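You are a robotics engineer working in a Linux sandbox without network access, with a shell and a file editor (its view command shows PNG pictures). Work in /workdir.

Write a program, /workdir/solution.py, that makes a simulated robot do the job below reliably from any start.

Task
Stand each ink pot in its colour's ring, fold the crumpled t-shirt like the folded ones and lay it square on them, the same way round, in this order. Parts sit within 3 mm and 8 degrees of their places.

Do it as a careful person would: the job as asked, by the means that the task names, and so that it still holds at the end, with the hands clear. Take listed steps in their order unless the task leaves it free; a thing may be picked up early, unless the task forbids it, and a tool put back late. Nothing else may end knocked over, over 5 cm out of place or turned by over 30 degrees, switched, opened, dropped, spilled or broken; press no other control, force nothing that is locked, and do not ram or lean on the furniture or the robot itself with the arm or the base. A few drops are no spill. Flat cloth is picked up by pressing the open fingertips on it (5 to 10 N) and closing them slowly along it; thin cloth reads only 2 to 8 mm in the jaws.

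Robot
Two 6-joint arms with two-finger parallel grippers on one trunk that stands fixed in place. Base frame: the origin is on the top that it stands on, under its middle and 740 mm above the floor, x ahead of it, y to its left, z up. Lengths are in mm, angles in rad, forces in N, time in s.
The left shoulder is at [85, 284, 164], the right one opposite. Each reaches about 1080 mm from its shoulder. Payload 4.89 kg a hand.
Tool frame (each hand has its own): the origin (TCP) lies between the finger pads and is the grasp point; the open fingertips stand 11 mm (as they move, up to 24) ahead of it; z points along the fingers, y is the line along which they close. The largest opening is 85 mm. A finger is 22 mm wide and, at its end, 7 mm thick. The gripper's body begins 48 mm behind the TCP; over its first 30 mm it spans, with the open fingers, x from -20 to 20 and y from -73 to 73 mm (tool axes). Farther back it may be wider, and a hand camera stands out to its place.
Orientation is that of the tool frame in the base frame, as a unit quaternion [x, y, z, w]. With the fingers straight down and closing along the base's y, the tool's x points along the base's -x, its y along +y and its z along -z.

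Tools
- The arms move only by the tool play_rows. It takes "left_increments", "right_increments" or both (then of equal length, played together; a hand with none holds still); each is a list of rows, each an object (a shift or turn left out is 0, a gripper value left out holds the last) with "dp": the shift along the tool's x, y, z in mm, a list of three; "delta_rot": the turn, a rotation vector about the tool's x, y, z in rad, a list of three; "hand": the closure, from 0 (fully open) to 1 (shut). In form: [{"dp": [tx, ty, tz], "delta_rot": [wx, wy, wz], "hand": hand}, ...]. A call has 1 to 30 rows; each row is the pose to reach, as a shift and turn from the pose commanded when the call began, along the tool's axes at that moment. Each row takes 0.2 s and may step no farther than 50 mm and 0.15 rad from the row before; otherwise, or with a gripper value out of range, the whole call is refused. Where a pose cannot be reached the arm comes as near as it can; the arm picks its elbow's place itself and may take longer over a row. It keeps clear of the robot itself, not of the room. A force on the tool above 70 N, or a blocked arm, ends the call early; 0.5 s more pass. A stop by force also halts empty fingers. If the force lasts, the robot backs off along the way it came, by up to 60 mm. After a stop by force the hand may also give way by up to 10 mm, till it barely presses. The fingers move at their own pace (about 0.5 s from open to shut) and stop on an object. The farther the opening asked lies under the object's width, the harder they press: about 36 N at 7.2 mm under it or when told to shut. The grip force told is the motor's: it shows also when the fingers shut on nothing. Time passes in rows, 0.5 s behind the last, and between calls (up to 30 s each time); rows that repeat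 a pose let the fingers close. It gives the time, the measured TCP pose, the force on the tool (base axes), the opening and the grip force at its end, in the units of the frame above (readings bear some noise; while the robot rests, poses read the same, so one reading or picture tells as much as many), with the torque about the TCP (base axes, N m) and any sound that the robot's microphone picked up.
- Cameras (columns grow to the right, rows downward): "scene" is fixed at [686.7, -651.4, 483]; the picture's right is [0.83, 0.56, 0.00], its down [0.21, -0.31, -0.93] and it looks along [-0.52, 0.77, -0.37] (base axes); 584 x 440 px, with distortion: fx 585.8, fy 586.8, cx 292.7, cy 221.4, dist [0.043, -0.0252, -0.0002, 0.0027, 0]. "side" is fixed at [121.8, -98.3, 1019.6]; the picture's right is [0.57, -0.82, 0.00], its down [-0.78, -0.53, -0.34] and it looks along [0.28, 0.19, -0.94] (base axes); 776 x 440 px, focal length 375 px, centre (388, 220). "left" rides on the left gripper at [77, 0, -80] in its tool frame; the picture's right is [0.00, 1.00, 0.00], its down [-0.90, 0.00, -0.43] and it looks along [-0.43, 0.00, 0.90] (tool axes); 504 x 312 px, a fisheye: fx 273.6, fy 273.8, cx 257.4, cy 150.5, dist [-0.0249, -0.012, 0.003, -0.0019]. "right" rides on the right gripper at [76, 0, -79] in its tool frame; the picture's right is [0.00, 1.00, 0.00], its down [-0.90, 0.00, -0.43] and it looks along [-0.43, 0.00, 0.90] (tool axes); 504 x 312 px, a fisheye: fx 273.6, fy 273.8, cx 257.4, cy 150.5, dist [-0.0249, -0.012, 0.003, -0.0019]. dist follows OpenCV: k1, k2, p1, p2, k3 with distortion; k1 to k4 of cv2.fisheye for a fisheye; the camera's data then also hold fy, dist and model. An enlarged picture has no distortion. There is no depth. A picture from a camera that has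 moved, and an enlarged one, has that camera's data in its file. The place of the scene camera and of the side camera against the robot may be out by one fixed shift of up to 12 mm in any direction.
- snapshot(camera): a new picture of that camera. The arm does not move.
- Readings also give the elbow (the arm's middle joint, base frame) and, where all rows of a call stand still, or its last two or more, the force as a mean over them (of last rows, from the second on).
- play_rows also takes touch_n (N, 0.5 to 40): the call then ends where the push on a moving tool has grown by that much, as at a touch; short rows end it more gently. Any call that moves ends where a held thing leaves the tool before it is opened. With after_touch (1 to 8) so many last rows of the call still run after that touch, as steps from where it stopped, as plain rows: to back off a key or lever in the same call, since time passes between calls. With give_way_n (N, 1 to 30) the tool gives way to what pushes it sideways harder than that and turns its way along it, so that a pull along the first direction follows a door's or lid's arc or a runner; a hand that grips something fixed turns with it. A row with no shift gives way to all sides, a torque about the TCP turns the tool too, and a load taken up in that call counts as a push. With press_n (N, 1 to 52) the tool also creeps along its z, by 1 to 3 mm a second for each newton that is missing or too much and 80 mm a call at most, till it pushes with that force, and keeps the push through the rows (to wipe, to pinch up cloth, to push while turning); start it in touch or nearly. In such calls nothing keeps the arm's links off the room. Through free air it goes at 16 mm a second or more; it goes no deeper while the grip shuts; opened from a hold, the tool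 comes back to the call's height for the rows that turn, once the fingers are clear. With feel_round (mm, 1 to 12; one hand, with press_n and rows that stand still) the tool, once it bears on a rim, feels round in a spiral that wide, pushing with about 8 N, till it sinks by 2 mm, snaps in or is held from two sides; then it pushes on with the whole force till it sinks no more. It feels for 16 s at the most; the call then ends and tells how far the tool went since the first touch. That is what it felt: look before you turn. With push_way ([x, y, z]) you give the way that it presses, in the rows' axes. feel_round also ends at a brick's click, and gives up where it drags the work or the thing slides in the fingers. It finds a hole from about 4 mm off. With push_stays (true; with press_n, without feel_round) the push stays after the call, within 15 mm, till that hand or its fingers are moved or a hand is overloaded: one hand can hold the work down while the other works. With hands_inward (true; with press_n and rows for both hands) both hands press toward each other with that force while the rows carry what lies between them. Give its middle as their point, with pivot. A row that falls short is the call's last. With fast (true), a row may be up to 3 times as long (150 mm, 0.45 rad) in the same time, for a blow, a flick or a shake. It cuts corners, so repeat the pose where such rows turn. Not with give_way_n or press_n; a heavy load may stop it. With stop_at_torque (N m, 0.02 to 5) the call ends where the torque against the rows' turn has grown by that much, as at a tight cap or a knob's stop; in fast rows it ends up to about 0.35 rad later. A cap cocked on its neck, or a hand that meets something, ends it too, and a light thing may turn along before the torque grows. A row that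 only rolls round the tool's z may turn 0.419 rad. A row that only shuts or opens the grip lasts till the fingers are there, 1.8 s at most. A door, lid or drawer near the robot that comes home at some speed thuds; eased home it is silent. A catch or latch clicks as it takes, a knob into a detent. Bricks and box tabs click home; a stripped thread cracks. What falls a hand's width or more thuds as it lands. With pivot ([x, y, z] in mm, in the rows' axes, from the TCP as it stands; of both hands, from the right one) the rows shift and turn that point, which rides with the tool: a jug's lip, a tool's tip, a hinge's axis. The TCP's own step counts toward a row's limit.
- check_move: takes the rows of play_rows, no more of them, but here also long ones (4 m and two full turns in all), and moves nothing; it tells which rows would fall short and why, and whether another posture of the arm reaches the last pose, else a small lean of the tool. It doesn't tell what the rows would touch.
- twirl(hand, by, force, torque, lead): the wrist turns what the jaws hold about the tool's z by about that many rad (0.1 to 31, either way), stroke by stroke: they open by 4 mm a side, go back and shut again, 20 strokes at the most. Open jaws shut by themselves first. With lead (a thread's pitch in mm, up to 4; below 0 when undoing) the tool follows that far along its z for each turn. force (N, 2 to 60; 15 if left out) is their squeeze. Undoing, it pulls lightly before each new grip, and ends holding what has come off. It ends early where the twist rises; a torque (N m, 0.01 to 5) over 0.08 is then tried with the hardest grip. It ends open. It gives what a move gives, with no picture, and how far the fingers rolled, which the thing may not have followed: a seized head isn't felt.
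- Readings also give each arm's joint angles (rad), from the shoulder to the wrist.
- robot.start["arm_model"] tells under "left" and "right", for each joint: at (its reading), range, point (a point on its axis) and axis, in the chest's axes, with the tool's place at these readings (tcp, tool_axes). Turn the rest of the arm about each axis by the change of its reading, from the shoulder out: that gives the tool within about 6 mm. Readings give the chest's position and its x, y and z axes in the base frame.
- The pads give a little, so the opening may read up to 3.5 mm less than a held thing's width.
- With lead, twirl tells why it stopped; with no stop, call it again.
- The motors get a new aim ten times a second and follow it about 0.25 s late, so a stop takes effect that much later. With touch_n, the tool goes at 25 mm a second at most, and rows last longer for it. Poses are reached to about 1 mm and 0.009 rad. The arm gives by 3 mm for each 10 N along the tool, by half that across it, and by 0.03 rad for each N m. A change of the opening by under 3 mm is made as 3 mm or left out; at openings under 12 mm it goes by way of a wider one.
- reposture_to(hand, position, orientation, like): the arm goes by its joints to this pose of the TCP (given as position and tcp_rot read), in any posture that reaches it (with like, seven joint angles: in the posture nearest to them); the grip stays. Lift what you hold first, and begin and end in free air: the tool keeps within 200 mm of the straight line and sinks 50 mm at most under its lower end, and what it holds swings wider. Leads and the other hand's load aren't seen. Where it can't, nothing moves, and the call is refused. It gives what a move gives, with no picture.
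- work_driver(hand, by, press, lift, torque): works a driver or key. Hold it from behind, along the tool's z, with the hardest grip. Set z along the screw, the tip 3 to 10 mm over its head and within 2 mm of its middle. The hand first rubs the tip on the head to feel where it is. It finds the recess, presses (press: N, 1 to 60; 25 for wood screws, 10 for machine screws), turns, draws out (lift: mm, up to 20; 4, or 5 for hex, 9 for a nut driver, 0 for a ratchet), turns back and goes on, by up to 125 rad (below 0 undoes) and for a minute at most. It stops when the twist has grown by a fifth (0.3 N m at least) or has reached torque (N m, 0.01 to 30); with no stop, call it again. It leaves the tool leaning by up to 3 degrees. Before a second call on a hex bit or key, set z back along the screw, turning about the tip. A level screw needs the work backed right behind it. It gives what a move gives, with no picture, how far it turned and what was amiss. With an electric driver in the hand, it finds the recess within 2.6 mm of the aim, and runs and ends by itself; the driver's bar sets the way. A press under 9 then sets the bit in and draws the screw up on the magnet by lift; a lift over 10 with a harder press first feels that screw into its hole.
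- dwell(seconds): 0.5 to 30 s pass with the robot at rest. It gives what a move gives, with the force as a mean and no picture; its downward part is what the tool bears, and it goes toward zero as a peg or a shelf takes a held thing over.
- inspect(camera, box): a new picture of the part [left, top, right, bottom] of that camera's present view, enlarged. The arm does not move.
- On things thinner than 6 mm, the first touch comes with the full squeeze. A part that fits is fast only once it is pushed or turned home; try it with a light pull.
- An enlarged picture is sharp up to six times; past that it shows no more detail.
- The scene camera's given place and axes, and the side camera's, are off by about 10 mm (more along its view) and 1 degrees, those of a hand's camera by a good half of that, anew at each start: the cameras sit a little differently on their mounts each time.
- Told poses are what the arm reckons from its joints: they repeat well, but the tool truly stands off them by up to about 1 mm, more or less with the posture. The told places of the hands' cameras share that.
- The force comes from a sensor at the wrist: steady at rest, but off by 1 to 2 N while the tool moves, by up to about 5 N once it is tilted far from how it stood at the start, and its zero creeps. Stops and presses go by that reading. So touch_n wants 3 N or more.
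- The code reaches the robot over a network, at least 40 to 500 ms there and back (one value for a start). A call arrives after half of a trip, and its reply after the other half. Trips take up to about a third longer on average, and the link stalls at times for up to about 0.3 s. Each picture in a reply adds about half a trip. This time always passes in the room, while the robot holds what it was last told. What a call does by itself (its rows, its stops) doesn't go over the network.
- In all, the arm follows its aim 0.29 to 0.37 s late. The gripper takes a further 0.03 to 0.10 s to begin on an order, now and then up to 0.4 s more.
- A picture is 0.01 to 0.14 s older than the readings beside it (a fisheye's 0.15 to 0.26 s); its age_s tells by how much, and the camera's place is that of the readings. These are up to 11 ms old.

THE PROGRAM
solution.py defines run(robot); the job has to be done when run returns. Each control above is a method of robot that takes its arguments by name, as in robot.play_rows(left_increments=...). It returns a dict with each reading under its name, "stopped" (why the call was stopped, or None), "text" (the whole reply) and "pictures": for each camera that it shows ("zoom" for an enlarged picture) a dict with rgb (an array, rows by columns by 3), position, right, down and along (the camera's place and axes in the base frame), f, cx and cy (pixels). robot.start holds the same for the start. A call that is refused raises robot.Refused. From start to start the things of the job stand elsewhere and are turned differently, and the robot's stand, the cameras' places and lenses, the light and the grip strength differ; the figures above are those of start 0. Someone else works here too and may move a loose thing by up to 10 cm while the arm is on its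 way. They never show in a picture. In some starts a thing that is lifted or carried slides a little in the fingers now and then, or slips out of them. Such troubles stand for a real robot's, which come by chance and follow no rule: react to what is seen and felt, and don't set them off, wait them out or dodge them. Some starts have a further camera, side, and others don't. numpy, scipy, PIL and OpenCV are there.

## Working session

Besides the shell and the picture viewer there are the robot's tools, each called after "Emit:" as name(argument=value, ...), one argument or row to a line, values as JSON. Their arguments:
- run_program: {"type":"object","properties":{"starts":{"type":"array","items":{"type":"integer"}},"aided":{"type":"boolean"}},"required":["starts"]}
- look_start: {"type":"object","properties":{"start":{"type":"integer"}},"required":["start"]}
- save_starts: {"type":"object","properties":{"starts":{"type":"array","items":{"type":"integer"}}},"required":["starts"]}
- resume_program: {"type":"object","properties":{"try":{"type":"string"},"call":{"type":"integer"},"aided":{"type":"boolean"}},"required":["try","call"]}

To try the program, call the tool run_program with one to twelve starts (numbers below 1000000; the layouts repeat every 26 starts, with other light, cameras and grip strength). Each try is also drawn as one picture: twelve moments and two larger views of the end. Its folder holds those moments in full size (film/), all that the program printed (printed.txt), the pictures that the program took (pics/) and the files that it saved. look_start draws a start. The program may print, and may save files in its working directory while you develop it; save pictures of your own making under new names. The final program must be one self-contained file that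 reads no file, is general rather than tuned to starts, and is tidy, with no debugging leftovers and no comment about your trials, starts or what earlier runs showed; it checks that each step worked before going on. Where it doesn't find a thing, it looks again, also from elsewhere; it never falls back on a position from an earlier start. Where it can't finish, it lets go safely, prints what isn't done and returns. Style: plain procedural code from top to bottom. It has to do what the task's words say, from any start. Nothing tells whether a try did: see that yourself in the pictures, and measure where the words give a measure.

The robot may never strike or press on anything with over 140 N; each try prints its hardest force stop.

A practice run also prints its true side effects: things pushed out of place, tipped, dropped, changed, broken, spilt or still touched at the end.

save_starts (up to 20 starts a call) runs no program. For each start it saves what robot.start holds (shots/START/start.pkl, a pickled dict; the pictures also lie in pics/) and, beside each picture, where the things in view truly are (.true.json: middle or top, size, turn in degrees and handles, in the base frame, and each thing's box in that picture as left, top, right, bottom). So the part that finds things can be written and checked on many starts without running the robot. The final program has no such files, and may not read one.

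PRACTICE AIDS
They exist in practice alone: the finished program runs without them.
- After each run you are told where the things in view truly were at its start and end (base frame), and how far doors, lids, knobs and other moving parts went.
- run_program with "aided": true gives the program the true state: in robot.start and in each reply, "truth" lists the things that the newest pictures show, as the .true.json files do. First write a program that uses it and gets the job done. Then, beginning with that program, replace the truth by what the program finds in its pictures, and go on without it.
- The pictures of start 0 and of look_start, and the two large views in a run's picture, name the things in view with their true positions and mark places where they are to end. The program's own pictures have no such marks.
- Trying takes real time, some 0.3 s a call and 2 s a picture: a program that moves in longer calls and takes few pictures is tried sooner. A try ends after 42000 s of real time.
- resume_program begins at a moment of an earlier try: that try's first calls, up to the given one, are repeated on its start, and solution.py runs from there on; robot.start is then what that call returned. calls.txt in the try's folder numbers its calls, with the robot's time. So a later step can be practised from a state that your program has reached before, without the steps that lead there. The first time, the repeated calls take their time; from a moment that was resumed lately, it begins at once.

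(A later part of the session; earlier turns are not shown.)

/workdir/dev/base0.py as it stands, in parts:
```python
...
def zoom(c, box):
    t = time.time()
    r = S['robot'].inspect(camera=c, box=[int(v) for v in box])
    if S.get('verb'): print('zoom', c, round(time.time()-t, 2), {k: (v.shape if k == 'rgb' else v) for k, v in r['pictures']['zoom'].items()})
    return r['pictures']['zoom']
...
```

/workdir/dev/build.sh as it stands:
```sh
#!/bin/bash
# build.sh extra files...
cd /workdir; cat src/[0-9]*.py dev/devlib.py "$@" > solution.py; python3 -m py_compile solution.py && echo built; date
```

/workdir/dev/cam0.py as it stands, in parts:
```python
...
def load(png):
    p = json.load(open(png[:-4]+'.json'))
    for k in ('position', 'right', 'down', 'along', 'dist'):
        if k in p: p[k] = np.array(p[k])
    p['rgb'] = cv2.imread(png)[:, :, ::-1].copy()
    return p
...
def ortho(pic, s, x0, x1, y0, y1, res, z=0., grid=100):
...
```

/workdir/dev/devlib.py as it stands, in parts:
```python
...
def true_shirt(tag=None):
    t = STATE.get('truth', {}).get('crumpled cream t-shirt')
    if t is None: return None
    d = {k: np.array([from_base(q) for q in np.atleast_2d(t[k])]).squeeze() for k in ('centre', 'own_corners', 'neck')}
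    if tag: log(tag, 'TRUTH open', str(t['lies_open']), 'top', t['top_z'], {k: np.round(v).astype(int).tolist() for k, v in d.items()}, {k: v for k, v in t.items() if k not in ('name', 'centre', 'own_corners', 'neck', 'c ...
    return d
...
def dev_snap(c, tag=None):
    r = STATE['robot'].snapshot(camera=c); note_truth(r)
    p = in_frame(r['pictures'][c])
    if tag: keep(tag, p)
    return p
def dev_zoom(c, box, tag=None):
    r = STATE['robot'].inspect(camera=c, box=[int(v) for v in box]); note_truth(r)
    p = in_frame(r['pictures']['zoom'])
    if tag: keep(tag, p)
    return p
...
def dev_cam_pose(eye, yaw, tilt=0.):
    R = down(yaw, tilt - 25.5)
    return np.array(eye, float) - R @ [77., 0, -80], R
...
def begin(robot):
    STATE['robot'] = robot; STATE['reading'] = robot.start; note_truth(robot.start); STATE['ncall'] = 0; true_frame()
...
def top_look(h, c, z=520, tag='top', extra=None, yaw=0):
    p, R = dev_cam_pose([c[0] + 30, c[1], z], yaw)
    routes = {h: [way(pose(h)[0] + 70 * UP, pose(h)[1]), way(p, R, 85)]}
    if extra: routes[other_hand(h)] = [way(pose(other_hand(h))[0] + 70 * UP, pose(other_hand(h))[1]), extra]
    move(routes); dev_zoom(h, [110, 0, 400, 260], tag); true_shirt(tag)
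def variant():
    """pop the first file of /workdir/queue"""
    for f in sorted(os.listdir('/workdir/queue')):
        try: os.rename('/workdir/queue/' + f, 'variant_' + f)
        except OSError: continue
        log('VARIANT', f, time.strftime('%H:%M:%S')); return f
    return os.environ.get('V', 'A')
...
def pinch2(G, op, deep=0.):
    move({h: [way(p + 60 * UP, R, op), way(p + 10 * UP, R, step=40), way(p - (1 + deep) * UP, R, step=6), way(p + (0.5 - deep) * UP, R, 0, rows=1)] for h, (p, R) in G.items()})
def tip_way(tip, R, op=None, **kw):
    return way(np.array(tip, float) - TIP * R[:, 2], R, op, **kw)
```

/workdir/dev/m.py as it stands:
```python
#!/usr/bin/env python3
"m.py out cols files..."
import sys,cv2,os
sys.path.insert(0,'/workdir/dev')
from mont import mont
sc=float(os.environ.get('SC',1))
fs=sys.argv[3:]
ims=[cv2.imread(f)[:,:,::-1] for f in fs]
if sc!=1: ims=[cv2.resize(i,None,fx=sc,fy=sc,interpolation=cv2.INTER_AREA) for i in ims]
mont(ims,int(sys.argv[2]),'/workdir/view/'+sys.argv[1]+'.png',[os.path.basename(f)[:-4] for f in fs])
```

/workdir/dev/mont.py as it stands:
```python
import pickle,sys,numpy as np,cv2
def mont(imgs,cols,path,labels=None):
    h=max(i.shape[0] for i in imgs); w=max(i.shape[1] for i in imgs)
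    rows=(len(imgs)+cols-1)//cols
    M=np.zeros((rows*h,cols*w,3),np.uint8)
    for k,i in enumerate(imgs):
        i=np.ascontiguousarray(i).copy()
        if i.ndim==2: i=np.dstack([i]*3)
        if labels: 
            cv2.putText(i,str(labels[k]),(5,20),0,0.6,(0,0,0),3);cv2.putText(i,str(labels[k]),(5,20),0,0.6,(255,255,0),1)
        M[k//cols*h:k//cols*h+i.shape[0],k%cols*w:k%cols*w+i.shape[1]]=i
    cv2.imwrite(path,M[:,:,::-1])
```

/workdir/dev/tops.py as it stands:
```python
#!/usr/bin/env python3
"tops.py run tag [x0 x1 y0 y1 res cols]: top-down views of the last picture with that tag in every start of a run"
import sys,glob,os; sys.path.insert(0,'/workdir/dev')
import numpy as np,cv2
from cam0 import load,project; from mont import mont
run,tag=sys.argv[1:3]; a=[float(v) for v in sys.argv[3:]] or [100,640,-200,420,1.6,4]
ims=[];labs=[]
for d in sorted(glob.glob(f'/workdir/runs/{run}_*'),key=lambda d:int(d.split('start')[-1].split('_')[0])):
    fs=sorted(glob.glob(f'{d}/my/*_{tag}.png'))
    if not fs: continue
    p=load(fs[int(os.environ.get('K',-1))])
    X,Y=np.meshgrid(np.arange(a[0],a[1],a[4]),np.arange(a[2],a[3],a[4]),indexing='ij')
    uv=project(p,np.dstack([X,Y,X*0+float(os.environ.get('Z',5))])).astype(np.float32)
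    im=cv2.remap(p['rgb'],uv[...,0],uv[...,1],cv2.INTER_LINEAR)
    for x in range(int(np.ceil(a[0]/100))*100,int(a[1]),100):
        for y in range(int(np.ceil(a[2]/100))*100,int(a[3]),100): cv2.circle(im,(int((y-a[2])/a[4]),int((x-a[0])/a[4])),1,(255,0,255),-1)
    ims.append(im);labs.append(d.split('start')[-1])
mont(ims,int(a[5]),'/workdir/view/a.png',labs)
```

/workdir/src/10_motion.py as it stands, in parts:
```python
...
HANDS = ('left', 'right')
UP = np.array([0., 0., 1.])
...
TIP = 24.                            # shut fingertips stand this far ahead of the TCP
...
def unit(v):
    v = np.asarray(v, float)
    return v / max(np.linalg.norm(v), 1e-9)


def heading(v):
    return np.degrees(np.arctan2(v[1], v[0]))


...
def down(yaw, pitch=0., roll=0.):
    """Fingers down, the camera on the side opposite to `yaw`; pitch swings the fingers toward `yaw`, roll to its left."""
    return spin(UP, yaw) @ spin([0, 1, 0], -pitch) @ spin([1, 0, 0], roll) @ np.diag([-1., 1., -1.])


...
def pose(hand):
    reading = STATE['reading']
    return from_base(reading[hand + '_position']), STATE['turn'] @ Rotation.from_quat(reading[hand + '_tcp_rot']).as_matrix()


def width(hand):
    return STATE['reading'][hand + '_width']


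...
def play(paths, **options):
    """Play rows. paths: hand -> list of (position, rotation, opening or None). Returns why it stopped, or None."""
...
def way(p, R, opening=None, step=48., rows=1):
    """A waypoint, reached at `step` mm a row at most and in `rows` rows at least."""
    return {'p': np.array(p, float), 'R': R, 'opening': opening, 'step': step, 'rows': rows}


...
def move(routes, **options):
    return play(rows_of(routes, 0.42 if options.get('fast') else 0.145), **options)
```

Emit:
resume_program(
  try="007_start1",
  call=55,
  aided=true,
)

```text
start 1: the program ran to its end; ended at 118 s after 9 calls; force stops 0; side effects: none; picture: runs/008_start1/film.png
truly, at the start (base frame, mm): red ink pot middle [381.0, 58.0, 25.0], turned 75.0 degrees; orange ink pot middle [442.0, -134.0, 25.0], turned -171.0 degrees; green ink pot middle [552.0, 36.0, 25.0], turned 86.0 degrees; teal ink pot middle [452.0, 34.0, 25.0], turned 47.0 degrees; black ink pot middle [499.0, -10.0, 25.0], turned 166.0 degrees; crumpled cream t-shirt middle [588.0, 244.0, 21.0], its own corners (two of the hem, then the upper outer ends) [[618.0, 215.0, 3.0], [639.0, 226.0, 2.0], [631.0, 330.0, 1.0], [629.0, 113.0, 2.0]], the middle of its top edge [561.0, 202.0, 1.0], 29% lying open; folded cream t-shirt middle [832.0, 532.0, 31.0], turned 46.0 degrees; folded cream t-shirt middle [822.0, 537.0, 10.0], turned 44.0 degrees
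truly, at the end (base frame, mm): red ink pot middle [362.0, -113.0, 30.0], turned 74.0 degrees; orange ink pot middle [324.0, -74.0, 30.0], turned -171.0 degrees; green ink pot middle [285.0, -36.0, 30.0], turned 41.0 degrees; teal ink pot middle [247.0, 2.0, 30.0], turned 47.0 degrees; black ink pot middle [209.0, 41.0, 30.0], turned 163.0 degrees; crumpled cream t-shirt middle [496.0, 238.0, 7.0], its own corners (two of the hem, then the upper outer ends) [[257.0, 259.0, 3.0], [464.0, 451.0, 2.0], [697.0, 337.0, 7.0], [396.0, 14.0, 4.0]], the middle of its top edge [479.0, 248.0, 6.0], 64% lying open; ink pot rack middle [285.0, -36.0, 10.0], turned 45.0 degrees
```

Emit:
resume_program(
  try="007_start1",
  call=55,
  aided=true,
)

```text
start 1: the program ran to its end; ended at 111 s after 8 calls; force stops 0; side effects: none; picture: runs/009_start1/film.png
truly, at the start (base frame, mm): red ink pot middle [381.0, 58.0, 25.0], turned 75.0 degrees; orange ink pot middle [442.0, -134.0, 25.0], turned -171.0 degrees; green ink pot middle [552.0, 36.0, 25.0], turned 86.0 degrees; teal ink pot middle [452.0, 34.0, 25.0], turned 47.0 degrees; black ink pot middle [499.0, -10.0, 25.0], turned 166.0 degrees; crumpled cream t-shirt middle [588.0, 244.0, 21.0], its own corners (two of the hem, then the upper outer ends) [[618.0, 215.0, 3.0], [639.0, 226.0, 2.0], [631.0, 330.0, 1.0], [629.0, 113.0, 2.0]], the middle of its top edge [561.0, 202.0, 1.0], 29% lying open; folded cream t-shirt middle [832.0, 532.0, 31.0], turned 46.0 degrees; folded cream t-shirt middle [822.0, 537.0, 10.0], turned 44.0 degrees
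truly, at the end (base frame, mm): red ink pot middle [362.0, -113.0, 30.0], turned 74.0 degrees; orange ink pot middle [324.0, -74.0, 30.0], turned -171.0 degrees; green ink pot middle [285.0, -36.0, 30.0], turned 41.0 degrees; teal ink pot middle [247.0, 2.0, 30.0], turned 47.0 degrees; black ink pot middle [209.0, 41.0, 30.0], turned 163.0 degrees; crumpled cream t-shirt middle [561.0, 150.0, 7.0], its own corners (two of the hem, then the upper outer ends) [[308.0, 124.0, 5.0], [485.0, 378.0, 9.0], [767.0, 263.0, 9.0], [485.0, -73.0, 2.0]], the middle of its top edge [576.0, 160.0, 6.0], 70% lying open; ink pot rack middle [285.0, -36.0, 10.0], turned 45.0 degrees
```

```bash
cd /workdir; ls runs | tail -3; for d in runs/008* runs/009*; do cat $d/log.txt | cut -c1-260; done
```

```text
007_start1
008_start1
009_start1
VARIANT A 14:05:18
  #1 t=101.0 real=1039 rows=11  l:[327, 161, 43] err=1.8 F=[0.2, -0.6, 0.0] w=30.4 g=0.1  
  #2 t=109.0 real=1154 rows=6 {'touch_n': 3, 'after_touch': 2} l:[326, 162, 28] err=4.1 F=[0.1, -0.7, 0.5] w=0.0 g=14.8  
  #3 t=110.2 real=1168 rows=2  l:[346, 161, 74] err=1.3 F=[-0.1, -0.4, 0.0] w=0.0 g=14.6  
mid TRUTH open 0.64 top 33.0 {'centre': [332, 168, 7], 'own_corners': [[149, 14, 3], [159, 296, 2], [405, 380, 7], [420, -61, 4]], 'neck': [313, 163, 6]} {}
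  #5 t=113.0 real=1176 rows=10  l:[540, 163, 44] err=1.2 F=[0.1, -0.6, -0.1] w=0.0 g=14.7  
mid TRUTH open 0.64 top 33.0 {'centre': [332, 168, 7], 'own_corners': [[149, 14, 3], [159, 296, 2], [405, 380, 7], [420, -61, 4]], 'neck': [313, 163, 6]} {}
  #7 t=114.5 real=1180 rows=1  l:[540, 163, 44] err=0.1 F=[0.0, -0.6, 0.0] w=40.0 g=0.0  
  #8 t=117.4 real=1185 rows=11  l:[392, 183, 415] err=1.2 F=[-0.1, -0.5, 0.6] w=84.8 g=0.1 r:[500, -250, 300] err=0.3 F=[0.3, 0.3, 0.5] w=45.6 g=0.1  
top TRUTH open 0.64 top 33.0 {'centre': [332, 168, 7], 'own_corners': [[149, 14, 3], [159, 296, 2], [405, 380, 7], [420, -61, 4]], 'neck': [313, 163, 6]} {}
VARIANT B 14:08:41
  #1 t=102.0 real=48 rows=13  l:[376, 348, 28] err=2.8 F=[-1.2, -2.9, 8.3] w=2.0 g=30.3 r:[394, -3, 32] err=5.8 F=[-0.1, 0.5, 15.3] w=6.8 g=7.2  
  #2 t=104.0 real=90 rows=5  l:[420, 350, 111] err=2.3 F=[-0.1, -1.1, -1.0] w=2.0 g=31.1 r:[430, -6, 108] err=5.6 F=[-0.0, 0.6, 0.3] w=5.6 g=3.8  
mid TRUTH open 0.59 top 102.0 {'centre': [384, 155, 36], 'own_corners': [[225, -30, 4], [199, 262, 2], [442, 365, 63], [470, -48, 53]], 'neck': [404, 171, 11]} {}
  #4 t=106.0 real=135 rows=5  l:[488, 351, 36] err=0.7 F=[0.5, -1.2, -0.1] w=2.0 g=30.9 r:[498, -5, 35] err=0.8 F=[0.1, -0.1, 1.4] w=5.6 g=3.5  
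mid TRUTH open 0.67 top 34.0 {'centre': [439, 151, 8], 'own_corners': [[280, -46, 4], [226, 259, 9], [503, 368, 10], [546, -55, 4]], 'neck': [445, 169, 6]} {}
  #6 t=107.2 real=158 rows=1  l:[488, 351, 35] err=0.2 F=[0.6, -1.0, -0.4] w=40.0 g=0.0 r:[498, -5, 35] err=0.2 F=[0.2, -0.6, 1.4] w=40.4 g=0.0  
  #7 t=110.9 real=177 rows=10  l:[392, 181, 414] err=1.1 F=[-0.6, -0.8, 0.6] w=84.8 g=0.3 r:[498, -251, 300] err=2.0 F=[-0.4, 0.2, -0.1] w=40.4 g=0.1  
top TRUTH open 0.7 top 32.0 {'centre': [441, 152, 7], 'own_corners': [[280, -46, 5], [226, 259, 9], [506, 377, 9], [545, -60, 2]], 'neck': [444, 169, 6]} {}
```

```bash
cd /workdir; python3 dev/tops.py 009 top 100 620 -130 440 1 1; cp view/a.png view/b0.png; python3 dev/m.py a 2 runs/009_start1/my/*mid.png view/b0.png runs/008_start1/my/001_mid.png
```

```text
(no output)
```

View /workdir/view/a.png

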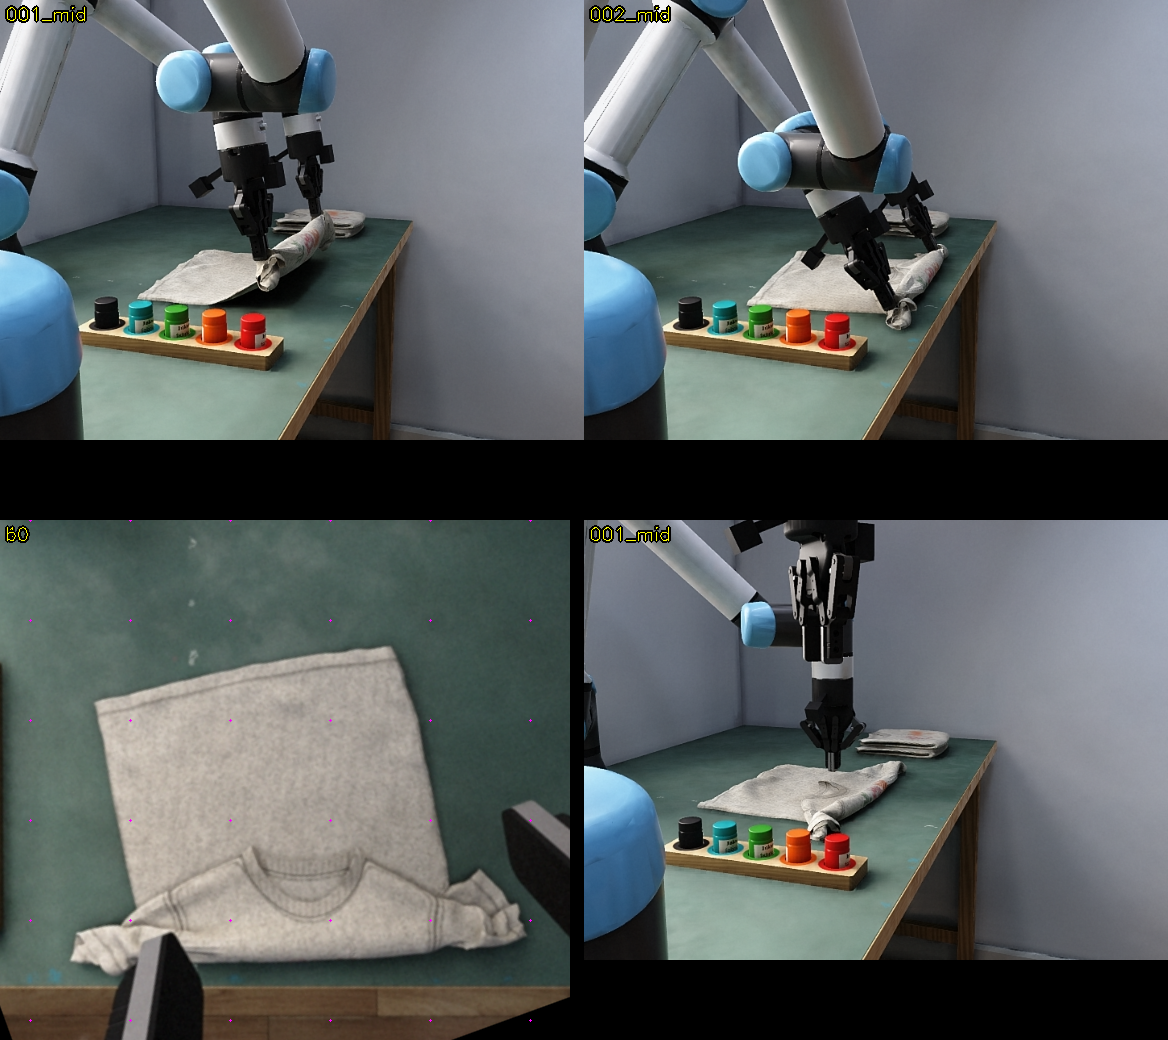

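```bash
cd /workdir; cat >> dev/devlib.py <<'E'
def pinch_press(h, p, R, op, press=7, above=60, pre=()):
    move({h: list(pre) + [way(p + above * UP, R, op), way(p + 6 * UP, R, step=30)]})
    q = pose(h)[0]
    return play({h: [(q, R, g) for g in (None, None, None, None, 0)]}, press_n=press)
def peek(h, tag='mid'):
    dev_zoom(h, [120, 20, 400, 230], tag); true_shirt(tag)
def aim_pose(eye, target, roll=0.):
    d = unit(np.array(target, float) - eye); yaw = heading(d); tilt = np.degrees(np.arccos(-d[2]))
    return dev_cam_pose(eye, yaw, tilt)
E
cat > dev/x2.py <<'E'
def run(robot):
    begin(robot); v = variant()
    if v in 'AB':
        move({'right': [way(*aim_pose([370, -150, 230], [370, 160, 20]))]})
        R = down(90) if v == 'A' else down(0, -20)
        p = np.array([336., 162, 29]) if v == 'A' else np.array([318., 162, 6]) - TIP * R[:, 2] + 3 * UP
        pinch_press('left', p, R, 48, 7)
        move({'left': [tip_way([345, 162, 45], R, step=30)]}); peek('right')
        if width('left') < 1: return
        R2 = down(90, 0, -20) if v == 'A' else down(0, 30)
        move({'left': [tip_way([400, 162, 85], R, step=30), tip_way([470, 162, 70], R2, step=30)]}); peek('right')
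        move({'left': [tip_way([530, 162, 20], R2, step=30)]})
        hs = ['left']
    else:
        R = down(0)
        pinch2({'left': (np.array([173., 272, 25]), R), 'right': (np.array([162., 42, 25]), R)}, 36)
        def pair(x, z, pitch=0, **kw): return {'left': tip_way([x, 272, z], down(0, pitch), **kw), 'right': tip_way([x, 42, z], down(0, pitch), **kw)}
        def go(*ws, **kw): return move({h: [w[h] for w in ws] for h in HANDS}, **kw)
        go(pair(200, 100), pair(400, 440), pair(400, 470)); dev_snap('scene', 'mid'); true_shirt('mid')
        go(*[pair(x, z, step=149) for x, z in ((470, 460), (530, 440), (530, 370), (470, 280), (390, 195), (300, 115), (210, 50), (150, 15), (135, 10))], fast=True)
        hs = HANDS
    move({h: [way(*pose(h), 40)] for h in hs})
    top_look('left', (330, 170), extra=way([500, -250, 300], down(45)), yaw=20)
E
dev/build.sh dev/x2.py; touch queue/A queue/B queue/G; V=A python3 dev/fake.py 1; ls queue
```

```text
built
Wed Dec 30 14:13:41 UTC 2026
1 time 15.0
B
G
```

```bash
cd /workdir; sed -i "s/    for f in sorted(os.listdir('\/workdir\/queue')):/    for f in ([] if 'V' in os.environ else sorted(os.listdir('\/workdir\/queue'))):/" dev/devlib.py; dev/build.sh dev/x2.py; touch queue/A; V=G python3 dev/fake.py 1; ls queue
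```

```text
built
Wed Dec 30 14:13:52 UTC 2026
   LOW 1 call 6 4 ('arms', 'left', 1, [135.0, 272.0, 69.0])
1 time 14.5
A
B
G
```

Emit:
resume_program(
  try="007_start1",
  call=55,
  aided=true,
)

```text
start 1: the program ran to its end; ended at 116 s after 11 calls; force stops 0; side effects: none; picture: runs/010_start1/film.png
truly, at the start (base frame, mm): red ink pot middle [381.0, 58.0, 25.0], turned 75.0 degrees; orange ink pot middle [442.0, -134.0, 25.0], turned -171.0 degrees; green ink pot middle [552.0, 36.0, 25.0], turned 86.0 degrees; teal ink pot middle [452.0, 34.0, 25.0], turned 47.0 degrees; black ink pot middle [499.0, -10.0, 25.0], turned 166.0 degrees; crumpled cream t-shirt middle [588.0, 244.0, 21.0], its own corners (two of the hem, then the upper outer ends) [[618.0, 215.0, 3.0], [639.0, 226.0, 2.0], [631.0, 330.0, 1.0], [629.0, 113.0, 2.0]], the middle of its top edge [561.0, 202.0, 1.0], 29% lying open; folded cream t-shirt middle [832.0, 532.0, 31.0], turned 46.0 degrees; folded cream t-shirt middle [822.0, 537.0, 10.0], turned 44.0 degrees
truly, at the end (base frame, mm): red ink pot middle [362.0, -113.0, 30.0], turned 74.0 degrees; orange ink pot middle [324.0, -74.0, 30.0], turned -171.0 degrees; green ink pot middle [285.0, -36.0, 30.0], turned 41.0 degrees; teal ink pot middle [247.0, 2.0, 30.0], turned 47.0 degrees; black ink pot middle [209.0, 41.0, 30.0], turned 163.0 degrees; crumpled cream t-shirt middle [561.0, 166.0, 12.0], its own corners (two of the hem, then the upper outer ends) [[419.0, 199.0, 5.0], [502.0, 302.0, 25.0], [692.0, 309.0, 7.0], [409.0, 42.0, 9.0]], the middle of its top edge [617.0, 112.0, 12.0], 49% lying open; ink pot rack middle [285.0, -36.0, 10.0], turned 45.0 degrees
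```

Emit:
resume_program(
  try="007_start1",
  call=55,
  aided=true,
)

```text
start 1: the program ran to its end; ended at 110 s after 5 calls; force stops 0; side effects: none; picture: runs/011_start1/film.png
truly, at the start (base frame, mm): red ink pot middle [381.0, 58.0, 25.0], turned 75.0 degrees; orange ink pot middle [442.0, -134.0, 25.0], turned -171.0 degrees; green ink pot middle [552.0, 36.0, 25.0], turned 86.0 degrees; teal ink pot middle [452.0, 34.0, 25.0], turned 47.0 degrees; black ink pot middle [499.0, -10.0, 25.0], turned 166.0 degrees; crumpled cream t-shirt middle [588.0, 244.0, 21.0], its own corners (two of the hem, then the upper outer ends) [[618.0, 215.0, 3.0], [639.0, 226.0, 2.0], [631.0, 330.0, 1.0], [629.0, 113.0, 2.0]], the middle of its top edge [561.0, 202.0, 1.0], 29% lying open; folded cream t-shirt middle [832.0, 532.0, 31.0], turned 46.0 degrees; folded cream t-shirt middle [822.0, 537.0, 10.0], turned 44.0 degrees
truly, at the end (base frame, mm): red ink pot middle [362.0, -113.0, 30.0], turned 74.0 degrees; orange ink pot middle [324.0, -74.0, 30.0], turned -171.0 degrees; green ink pot middle [285.0, -36.0, 30.0], turned 41.0 degrees; teal ink pot middle [247.0, 2.0, 30.0], turned 47.0 degrees; black ink pot middle [209.0, 41.0, 30.0], turned 163.0 degrees; crumpled cream t-shirt middle [495.0, 239.0, 7.0], its own corners (two of the hem, then the upper outer ends) [[254.0, 261.0, 4.0], [466.0, 454.0, 2.0], [697.0, 337.0, 7.0], [397.0, 14.0, 4.0]], the middle of its top edge [474.0, 251.0, 6.0], 64% lying open; ink pot rack middle [285.0, -36.0, 10.0], turned 45.0 degrees
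```

Emit:
resume_program(
  try="007_start1",
  call=55,
  aided=true,
)

```text
start 1: the program ran to its end; ended at 113 s after 7 calls; force stops 0; side effects: none; picture: runs/012_start1/film.png
truly, at the start (base frame, mm): red ink pot middle [381.0, 58.0, 25.0], turned 75.0 degrees; orange ink pot middle [442.0, -134.0, 25.0], turned -171.0 degrees; green ink pot middle [552.0, 36.0, 25.0], turned 86.0 degrees; teal ink pot middle [452.0, 34.0, 25.0], turned 47.0 degrees; black ink pot middle [499.0, -10.0, 25.0], turned 166.0 degrees; crumpled cream t-shirt middle [588.0, 244.0, 21.0], its own corners (two of the hem, then the upper outer ends) [[618.0, 215.0, 3.0], [639.0, 226.0, 2.0], [631.0, 330.0, 1.0], [629.0, 113.0, 2.0]], the middle of its top edge [561.0, 202.0, 1.0], 29% lying open; folded cream t-shirt middle [832.0, 532.0, 31.0], turned 46.0 degrees; folded cream t-shirt middle [822.0, 537.0, 10.0], turned 44.0 degrees
truly, at the end (base frame, mm): red ink pot middle [362.0, -113.0, 30.0], turned 74.0 degrees; orange ink pot middle [324.0, -74.0, 30.0], turned -171.0 degrees; green ink pot middle [285.0, -36.0, 30.0], turned 41.0 degrees; teal ink pot middle [247.0, 2.0, 30.0], turned 47.0 degrees; black ink pot middle [209.0, 41.0, 30.0], turned 163.0 degrees; crumpled cream t-shirt middle [505.0, 239.0, 6.0], its own corners (two of the hem, then the upper outer ends) [[238.0, 286.0, 2.0], [441.0, 477.0, 2.0], [718.0, 261.0, 7.0], [438.0, -11.0, 8.0]], the middle of its top edge [642.0, 122.0, 12.0], 86% lying open; ink pot rack middle [285.0, -36.0, 10.0], turned 45.0 degrees
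```

```bash
cd /workdir; for d in runs/01[012]*; do cat $d/log.txt | cut -c1-200; done; python3 dev/m.py a 4 runs/01[012]*/my/*.png
```

```text
VARIANT A 14:14:13
  #1 t=100.3 real=7 rows=7  r:[371, -43, 199] err=1.2 F=[-0.4, -1.0, -0.1] w=45.6 g=0.1  
  #2 t=103.2 real=17 rows=11  l:[338, 162, 35] err=2.2 F=[-0.1, -0.6, 0.1] w=48.0 g=0.0  
  #3 t=106.7 real=92 rows=5 {'press_n': 7} l:[339, 162, 28] err=7.4 F=[0.4, -0.1, 7.4] w=3.6 g=31.4  
  #4 t=107.8 real=112 rows=2  l:[344, 161, 66] err=3.4 F=[0.1, -0.6, -0.8] w=3.6 g=31.1  
mid TRUTH open 0.6 top 58.0 {'centre': [330, 167, 13], 'own_corners': [[149, 31, 15], [165, 300, 3], [405, 377, 7], [420, -57, 4]], 'neck': [332, 162, 39]} {}
  #6 t=109.9 real=152 rows=6  l:[462, 161, 93] err=1.2 F=[0.4, -0.6, -0.7] w=3.6 g=31.8  
mid TRUTH open 0.49 top 90.0 {'centre': [390, 164, 20], 'own_corners': [[257, 90, 5], [245, 232, 26], [408, 368, 6], [400, -48, 3]], 'neck': [460, 162, 65]} {}
  #8 t=111.3 real=193 rows=3  l:[521, 163, 42] err=1.0 F=[0.0, -0.6, -0.2] w=3.6 g=31.1  
  #9 t=112.4 real=219 rows=1  l:[522, 163, 42] err=1.1 F=[0.6, -0.6, 0.0] w=40.4 g=0.1  
  #10 t=115.6 real=249 rows=12  l:[394, 183, 415] err=1.0 F=[0.0, -0.7, 0.8] w=85.2 g=0.0 r:[499, -250, 300] err=0.8 F=[-0.4, 0.3, 0.6] w=45.6 g=0.1  
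top TRUTH open 0.49 top 45.0 {'centre': [429, 163, 12], 'own_corners': [[306, 86, 5], [291, 217, 25], [421, 357, 7], [410, -32, 9]], 'neck': [507, 164, 12]} {}
VARIANT B 14:19:17
  #1 t=100.2 real=8 rows=7  r:[371, -42, 200] err=1.4 F=[-0.5, -1.2, -0.2] w=45.6 g=0.1  
  #2 t=102.7 real=21 rows=9  l:[328, 161, 37] err=2.4 F=[0.0, -0.7, 1.3] w=48.0 g=0.0  
  #3 t=109.2 real=124 rows=5 {'press_n': 7} l:[326, 162, 28] err=8.9 F=[0.5, -1.2, 6.8] w=0.0 g=16.0  
  #4 t=110.4 real=135 rows=2  l:[351, 162, 65] err=3.3 F=[-0.6, -0.6, 0.6] w=0.0 g=16.3  
mid TRUTH open 0.64 top 33.0 {'centre': [331, 168, 7], 'own_corners': [[145, 13, 4], [159, 299, 2], [405, 380, 7], [421, -60, 4]], 'neck': [308, 162, 6]} {}
VARIANT G 14:22:12
  #1 t=102.6 real=40 rows=16  l:[174, 271, 27] err=2.6 F=[1.7, -1.6, 9.3] w=8.4 g=4.3 r:[163, 44, 27] err=2.8 F=[-0.3, 0.3, 6.1] w=3.2 g=10.0  
  #2 t=106.1 real=93 rows=13  l:[402, 274, 490] err=4.9 F=[0.1, -2.0, -0.2] w=3.2 g=26.3 r:[400, 42, 491] err=3.2 F=[-0.1, 1.1, 0.0] w=3.2 g=10.0  
mid TRUTH open 0.16 top 478.0 {'centre': [417, 181, 278], 'own_corners': [[381, 32, 457], [378, 280, 447], [396, 339, 167], [388, 28, 135]], 'neck': [432, 194, 88]} {}
  #4 t=108.8 real=133 rows=9 {'fast': True} l:[136, 271, 34] err=0.8 F=[0.7, -1.7, -0.3] w=3.2 g=26.6 r:[135, 42, 34] err=0.6 F=[0.8, 1.1, 0.0] w=3.2 g=10.3  
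  #5 t=109.9 real=143 rows=1  l:[136, 272, 34] err=0.2 F=[0.2, -0.5, -0.4] w=40.0 g=0.0 r:[135, 42, 35] err=0.2 F=[0.4, -0.1, 0.2] w=40.4 g=0.0  
  #6 t=113.2 real=155 rows=13  l:[392, 180, 414] err=2.5 F=[-0.6, -0.5, 0.2] w=85.2 g=0.3 r:[500, -251, 299] err=1.4 F=[-0.4, 0.1, -0.5] w=40.4 g=0.1  
top TRUTH open 0.86 top 34.0 {'centre': [338, 175, 6], 'own_corners': [[116, 19, 2], [125, 298, 2], [473, 341, 7], [468, -49, 8]], 'neck': [518, 189, 12]} {}
```

View /workdir/view/a.png

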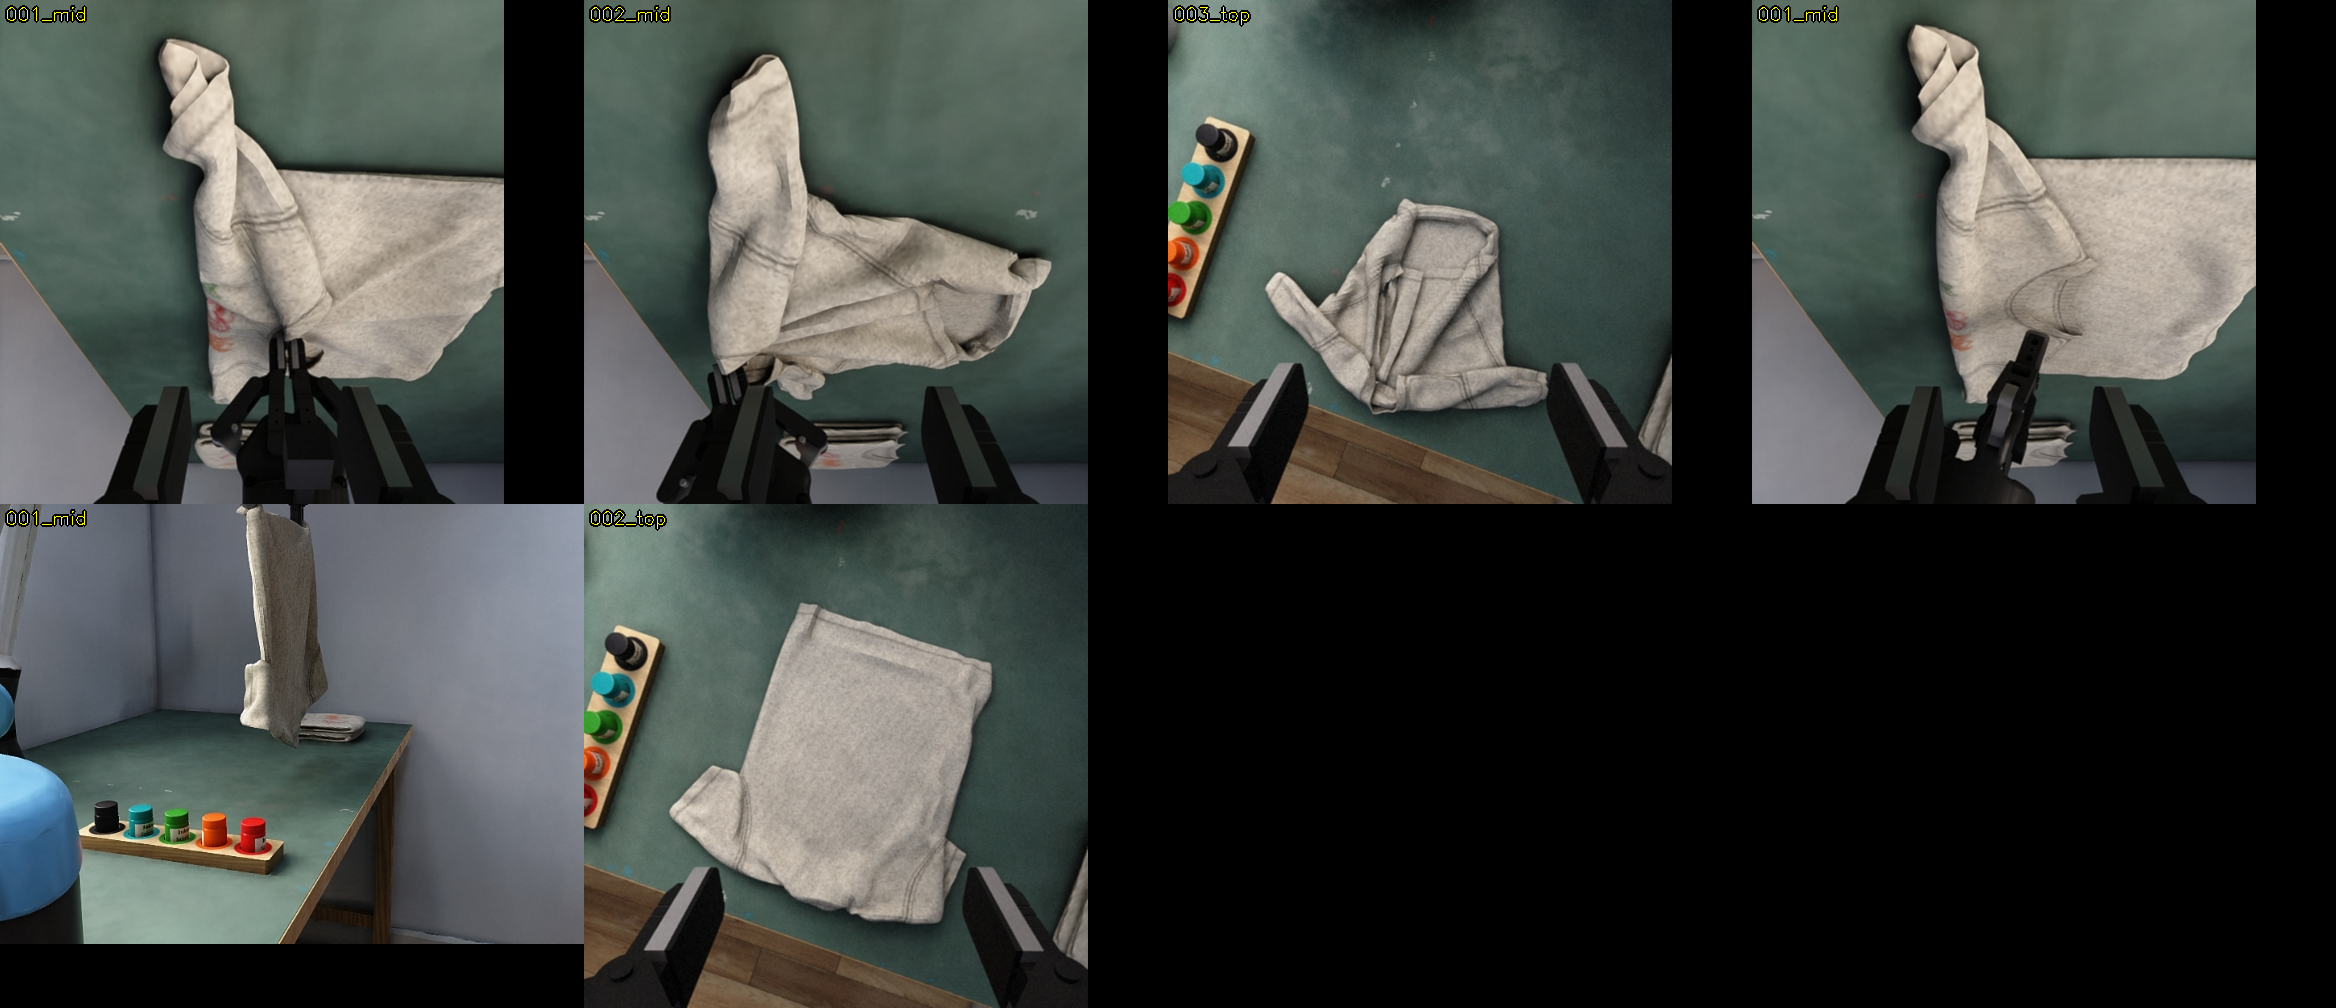

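```bash
cd /workdir
python3 - <<'E'
import sys; sys.path.insert(0,'dev')
from cam0 import *; from mont import mont
import json
ims=[]
for f in sorted(glob.glob('runs/003_start0/pics/*zoom.png')):
    p=load(f); print(f,p['position'].round(),p['along'].round(2),p['f'],p['rgb'].shape)
E
ls runs/006_start19/my
```

```text
runs/003_start0/pics/004_zoom.png [329. 220. 451.] [ 0.  0. -1.] 627.1 (504, 504, 3)
runs/003_start0/pics/005_zoom.png [329. 220. 450.] [ 0.  0. -1.] 1341.2 (504, 504, 3)
runs/003_start0/pics/006_zoom.png [329. 220. 450.] [ 0.  0. -1.] 117.5 (504, 504, 3)
runs/003_start0/pics/010_zoom.png [379. 561. 420.] [-0. -0. -1.] 546.2 (504, 504, 3)
runs/003_start0/pics/013_zoom.png [ 687. -651.  483.] [-0.52  0.77 -0.37] 2174.8 (443, 584, 3)
001_heap.json
001_heap.png
002_hang0.json
002_hang0.png
003_hang1.json
003_hang1.png
004_hang1.json
004_hang1.png
005_hang2.json
005_hang2.png
006_laid.json
006_laid.png
007_top.json
007_top.png
008_top.json
008_top.png
009_end.json
009_end.png
```

```bash
cd /workdir; python3 - <<'E'
import sys; sys.path.insert(0,'dev')
from cam0 import *; from mont import mont
p=load('runs/003_start0/pics/004_zoom.png')
im=ortho(p,0,180,460,60,360,0.45,z=15,grid=50)
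for q,c in (((347,204),(255,0,0)),((361,223),(255,0,0)),((309,313),(0,0,255)),((400,116),(0,0,255)),((301,168),(0,255,0)),((303,320),(0,255,255)),((378,120),(0,255,255)),((272,290),(255,128,0)),((315,125),(255,128,0))):
    cv2.circle(im,(int((q[1]-60)/.45),int((q[0]-180)/.45)),4,c,-1)
ims=[im]
a=[cv2.resize(cv2.imread(f)[:,:,::-1],(310,310)) for f in ['runs/006_start19/my/008_top.png','runs/006_start20/my/'+[x for x in sorted(__import__('os').listdir('runs/006_start20/my')) if x.endswith('top.png')][-1]]]
b=np.vstack(a); h=max(im.shape[0],b.shape[0]); out=np.zeros((h,im.shape[1]+310,3),np.uint8); out[:im.shape[0],:im.shape[1]]=im; out[:620,im.shape[1]:]=b
cv2.imwrite('view/a.png',out[:,:,::-1])
E
```

```text
(no output)
```

View /workdir/view/a.png

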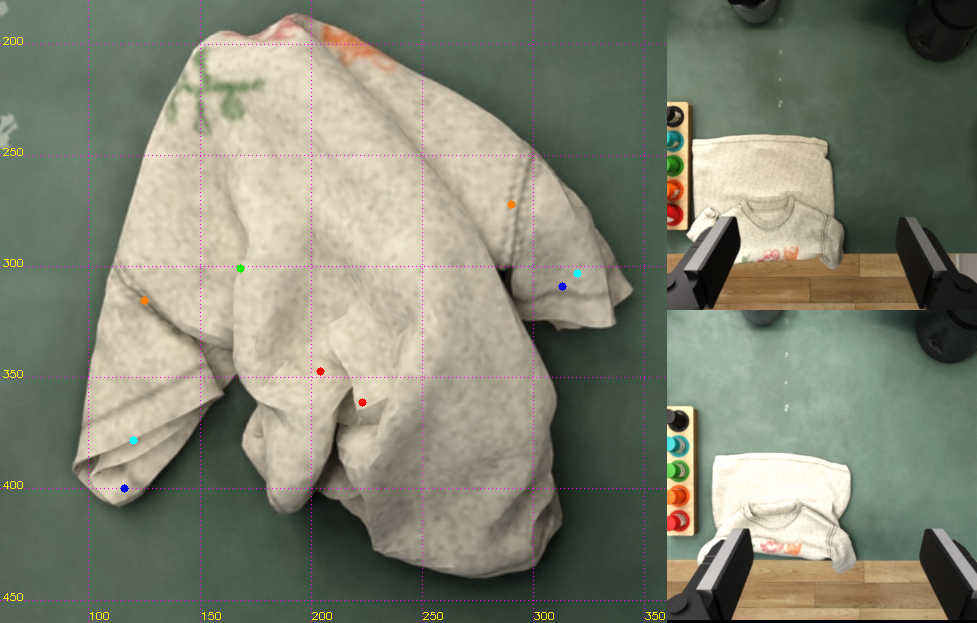

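```bash
cd /workdir; cat >> dev/devlib.py <<'E'
def go(*ws, **kw): return move({h: [w[h] for w in ws] for h in HANDS}, **kw)
def let_go(hs=HANDS, op=40): move({h: [way(*pose(h), op)] for h in hs})
E
cat > dev/x2.py <<'E'
def run(robot):
    begin(robot); v = variant()
    R = {'left': down(-90), 'right': down(90)} if v == 'A' else {'left': down(0), 'right': down(0)}
    R = {'left': down(90), 'right': down(90)} if v == 'A' else R
    P = {'left': [358., 343, 25], 'right': [368., 4, 25]} if v == 'A' else {'left': [356., 346, 25], 'right': [370., 0, 25]}
    pinch2({h: (np.array(P[h]), R[h]) for h in HANDS}, 32 if v == 'A' else 24)
    peek('left')
    def pair(x, z, s=170, **kw): return {'left': tip_way([x, 172 + s, z], R['left'], **kw), 'right': tip_way([x, 172 - s, z], R['right'], **kw)}
    go(pair(365, 100), pair(350, 440, 168), pair(350, 470, 168)); dev_snap('scene', 'mid'); true_shirt('mid')
    go(*[pair(x, z, 168, step=149) for x, z in ((260, 455), (165, 440), (165, 370), (215, 285), (285, 200), (365, 120), (440, 55), (490, 20), (510, 12))], fast=True)
    let_go()
    top_look('left', (330, 170), extra=way([500, -250, 300], down(45)), yaw=20)
E
dev/build.sh dev/x2.py; V=A python3 dev/fake.py 1;  V=B python3 dev/fake.py 1; touch queue/A queue/B
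```

```text
built
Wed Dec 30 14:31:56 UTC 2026
1 time 13.1
1 time 12.9
```

Emit:
resume_program(
  try="007_start1",
  call=55,
  aided=true,
)

```text
start 1: the program ran to its end; ended at 112 s after 8 calls; force stops 0; side effects: none; picture: runs/013_start1/film.png
truly, at the start (base frame, mm): red ink pot middle [381.0, 58.0, 25.0], turned 75.0 degrees; orange ink pot middle [442.0, -134.0, 25.0], turned -171.0 degrees; green ink pot middle [552.0, 36.0, 25.0], turned 86.0 degrees; teal ink pot middle [452.0, 34.0, 25.0], turned 47.0 degrees; black ink pot middle [499.0, -10.0, 25.0], turned 166.0 degrees; crumpled cream t-shirt middle [588.0, 244.0, 21.0], its own corners (two of the hem, then the upper outer ends) [[618.0, 215.0, 3.0], [639.0, 226.0, 2.0], [631.0, 330.0, 1.0], [629.0, 113.0, 2.0]], the middle of its top edge [561.0, 202.0, 1.0], 29% lying open; folded cream t-shirt middle [832.0, 532.0, 31.0], turned 46.0 degrees; folded cream t-shirt middle [822.0, 537.0, 10.0], turned 44.0 degrees
truly, at the end (base frame, mm): red ink pot middle [362.0, -113.0, 30.0], turned 74.0 degrees; orange ink pot middle [324.0, -74.0, 30.0], turned -171.0 degrees; green ink pot middle [285.0, -36.0, 30.0], turned 41.0 degrees; teal ink pot middle [247.0, 2.0, 30.0], turned 47.0 degrees; black ink pot middle [209.0, 41.0, 30.0], turned 163.0 degrees; crumpled cream t-shirt middle [529.0, 209.0, 6.0], its own corners (two of the hem, then the upper outer ends) [[290.0, 232.0, 2.0], [507.0, 452.0, 3.0], [762.0, 288.0, 12.0], [433.0, -33.0, 7.0]], the middle of its top edge [578.0, 149.0, 7.0], 81% lying open; ink pot rack middle [285.0, -36.0, 10.0], turned 45.0 degrees
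```

Emit:
resume_program(
  try="007_start1",
  call=55,
  aided=true,
)

```text
start 1: the program ran to its end; ended at 113 s after 8 calls; force stops 0; side effects: none; picture: runs/014_start1/film.png
truly, at the start (base frame, mm): red ink pot middle [381.0, 58.0, 25.0], turned 75.0 degrees; orange ink pot middle [442.0, -134.0, 25.0], turned -171.0 degrees; green ink pot middle [552.0, 36.0, 25.0], turned 86.0 degrees; teal ink pot middle [452.0, 34.0, 25.0], turned 47.0 degrees; black ink pot middle [499.0, -10.0, 25.0], turned 166.0 degrees; crumpled cream t-shirt middle [588.0, 244.0, 21.0], its own corners (two of the hem, then the upper outer ends) [[618.0, 215.0, 3.0], [639.0, 226.0, 2.0], [631.0, 330.0, 1.0], [629.0, 113.0, 2.0]], the middle of its top edge [561.0, 202.0, 1.0], 29% lying open; folded cream t-shirt middle [832.0, 532.0, 31.0], turned 46.0 degrees; folded cream t-shirt middle [822.0, 537.0, 10.0], turned 44.0 degrees
truly, at the end (base frame, mm): red ink pot middle [362.0, -113.0, 30.0], turned 74.0 degrees; orange ink pot middle [324.0, -74.0, 30.0], turned -171.0 degrees; green ink pot middle [285.0, -36.0, 30.0], turned 41.0 degrees; teal ink pot middle [247.0, 2.0, 30.0], turned 47.0 degrees; black ink pot middle [209.0, 41.0, 30.0], turned 163.0 degrees; crumpled cream t-shirt middle [602.0, 380.0, 17.0], its own corners (two of the hem, then the upper outer ends) [[618.0, 375.0, 2.0], [579.0, 420.0, 8.0], [720.0, 244.0, 2.0], [556.0, 408.0, 1.0]], the middle of its top edge [670.0, 405.0, 3.0], 30% lying open; ink pot rack middle [285.0, -36.0, 10.0], turned 45.0 degrees
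```

```bash
cd /workdir; for d in runs/01[34]*; do cat $d/log.txt | cut -c1-200; done; SC=0.7 python3 dev/m.py a 3 runs/01[34]*/my/*.png
```

```text
VARIANT A 14:32:19
  #1 t=102.2 real=57 rows=14  l:[360, 342, 26] err=1.9 F=[0.9, -0.9, 4.0] w=2.8 g=30.3 r:[370, 5, 29] err=4.7 F=[2.4, -1.3, 12.0] w=4.8 g=3.0  
mid TRUTH open 0.62 top 30.0 {'centre': [327, 168, 7], 'own_corners': [[146, 12, 4], [159, 299, 2], [389, 380, 7], [400, -64, 5]], 'neck': [306, 161, 6]} {}
  #3 t=105.5 real=126 rows=12  l:[350, 338, 492] err=2.9 F=[0.1, -0.8, -0.4] w=2.8 g=30.6 r:[350, 5, 490] err=4.6 F=[0.3, 0.1, -0.7] w=2.8 g=30.7  
mid TRUTH open 0.16 top 484.0 {'centre': [345, 172, 323], 'own_corners': [[315, 27, 98], [325, 321, 113], [345, 384, 441], [370, -52, 406]], 'neck': [316, 163, 415]} {}
  #5 t=108.1 real=175 rows=9 {'fast': True} l:[510, 339, 36] err=0.9 F=[-0.4, -1.0, 0.2] w=2.8 g=30.5 r:[509, 3, 35] err=1.4 F=[-0.4, -0.4, 1.0] w=2.8 g=30.6  
  #6 t=109.2 real=191 rows=1  l:[510, 340, 36] err=1.0 F=[-0.3, -0.8, -0.3] w=40.8 g=0.1 r:[510, 3, 36] err=0.5 F=[0.1, -0.2, 0.4] w=40.8 g=0.1  
  #7 t=112.3 real=208 rows=11  l:[393, 182, 415] err=0.4 F=[-0.1, -0.1, 0.6] w=85.2 g=0.1 r:[500, -251, 300] err=0.8 F=[-0.1, -0.1, 0.3] w=40.8 g=0.0  
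top TRUTH open 0.81 top 42.0 {'centre': [376, 171, 6], 'own_corners': [[191, 18, 2], [189, 327, 3], [485, 391, 12], [480, -68, 7]], 'neck': [453, 163, 7]} {}
VARIANT B 14:36:33
  #1 t=102.0 real=45 rows=13  l:[358, 344, 27] err=2.6 F=[1.1, -1.8, 4.5] w=2.0 g=6.4 r:[372, 1, 28] err=3.3 F=[-0.6, 2.0, 6.5] w=0.0 g=15.6  
mid TRUTH open 0.65 top 33.0 {'centre': [333, 169, 7], 'own_corners': [[149, 14, 4], [159, 298, 2], [402, 379, 6], [409, -70, 1]], 'neck': [312, 162, 6]} {}
  #3 t=105.4 real=184 rows=12  l:[351, 339, 492] err=2.8 F=[0.1, 0.0, -0.7] w=2.0 g=6.3 r:[349, 5, 491] err=3.8 F=[0.0, 0.0, 0.4] w=0.0 g=15.7  
mid TRUTH open 0.12 top 475.0 {'centre': [364, 331, 216], 'own_corners': [[347, 308, 2], [453, 342, 129], [401, 367, 445], [314, 297, 40]], 'neck': [332, 381, 278]} {}
  #5 t=108.9 real=347 rows=9 {'fast': True} l:[510, 341, 36] err=1.5 F=[-0.4, -0.9, 0.0] w=2.0 g=6.1 r:[510, 4, 36] err=0.2 F=[-0.1, -0.3, 0.6] w=0.0 g=16.4  
  #6 t=110.1 real=389 rows=1  l:[510, 341, 36] err=0.1 F=[-0.1, -0.8, 0.0] w=40.0 g=0.1 r:[510, 4, 36] err=0.0 F=[-0.3, -0.0, 0.4] w=40.0 g=0.0  
  #7 t=112.9 real=418 rows=10  l:[393, 183, 414] err=0.7 F=[-0.3, -0.4, 0.9] w=85.2 g=0.0 r:[500, -250, 300] err=0.5 F=[-0.3, -0.3, 0.2] w=40.0 g=0.0  
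top TRUTH open 0.3 top 52.0 {'centre': [307, 343, 17], 'own_corners': [[322, 351, 2], [262, 355, 8], [487, 331, 2], [255, 331, 1]], 'neck': [337, 409, 3]} {}
```

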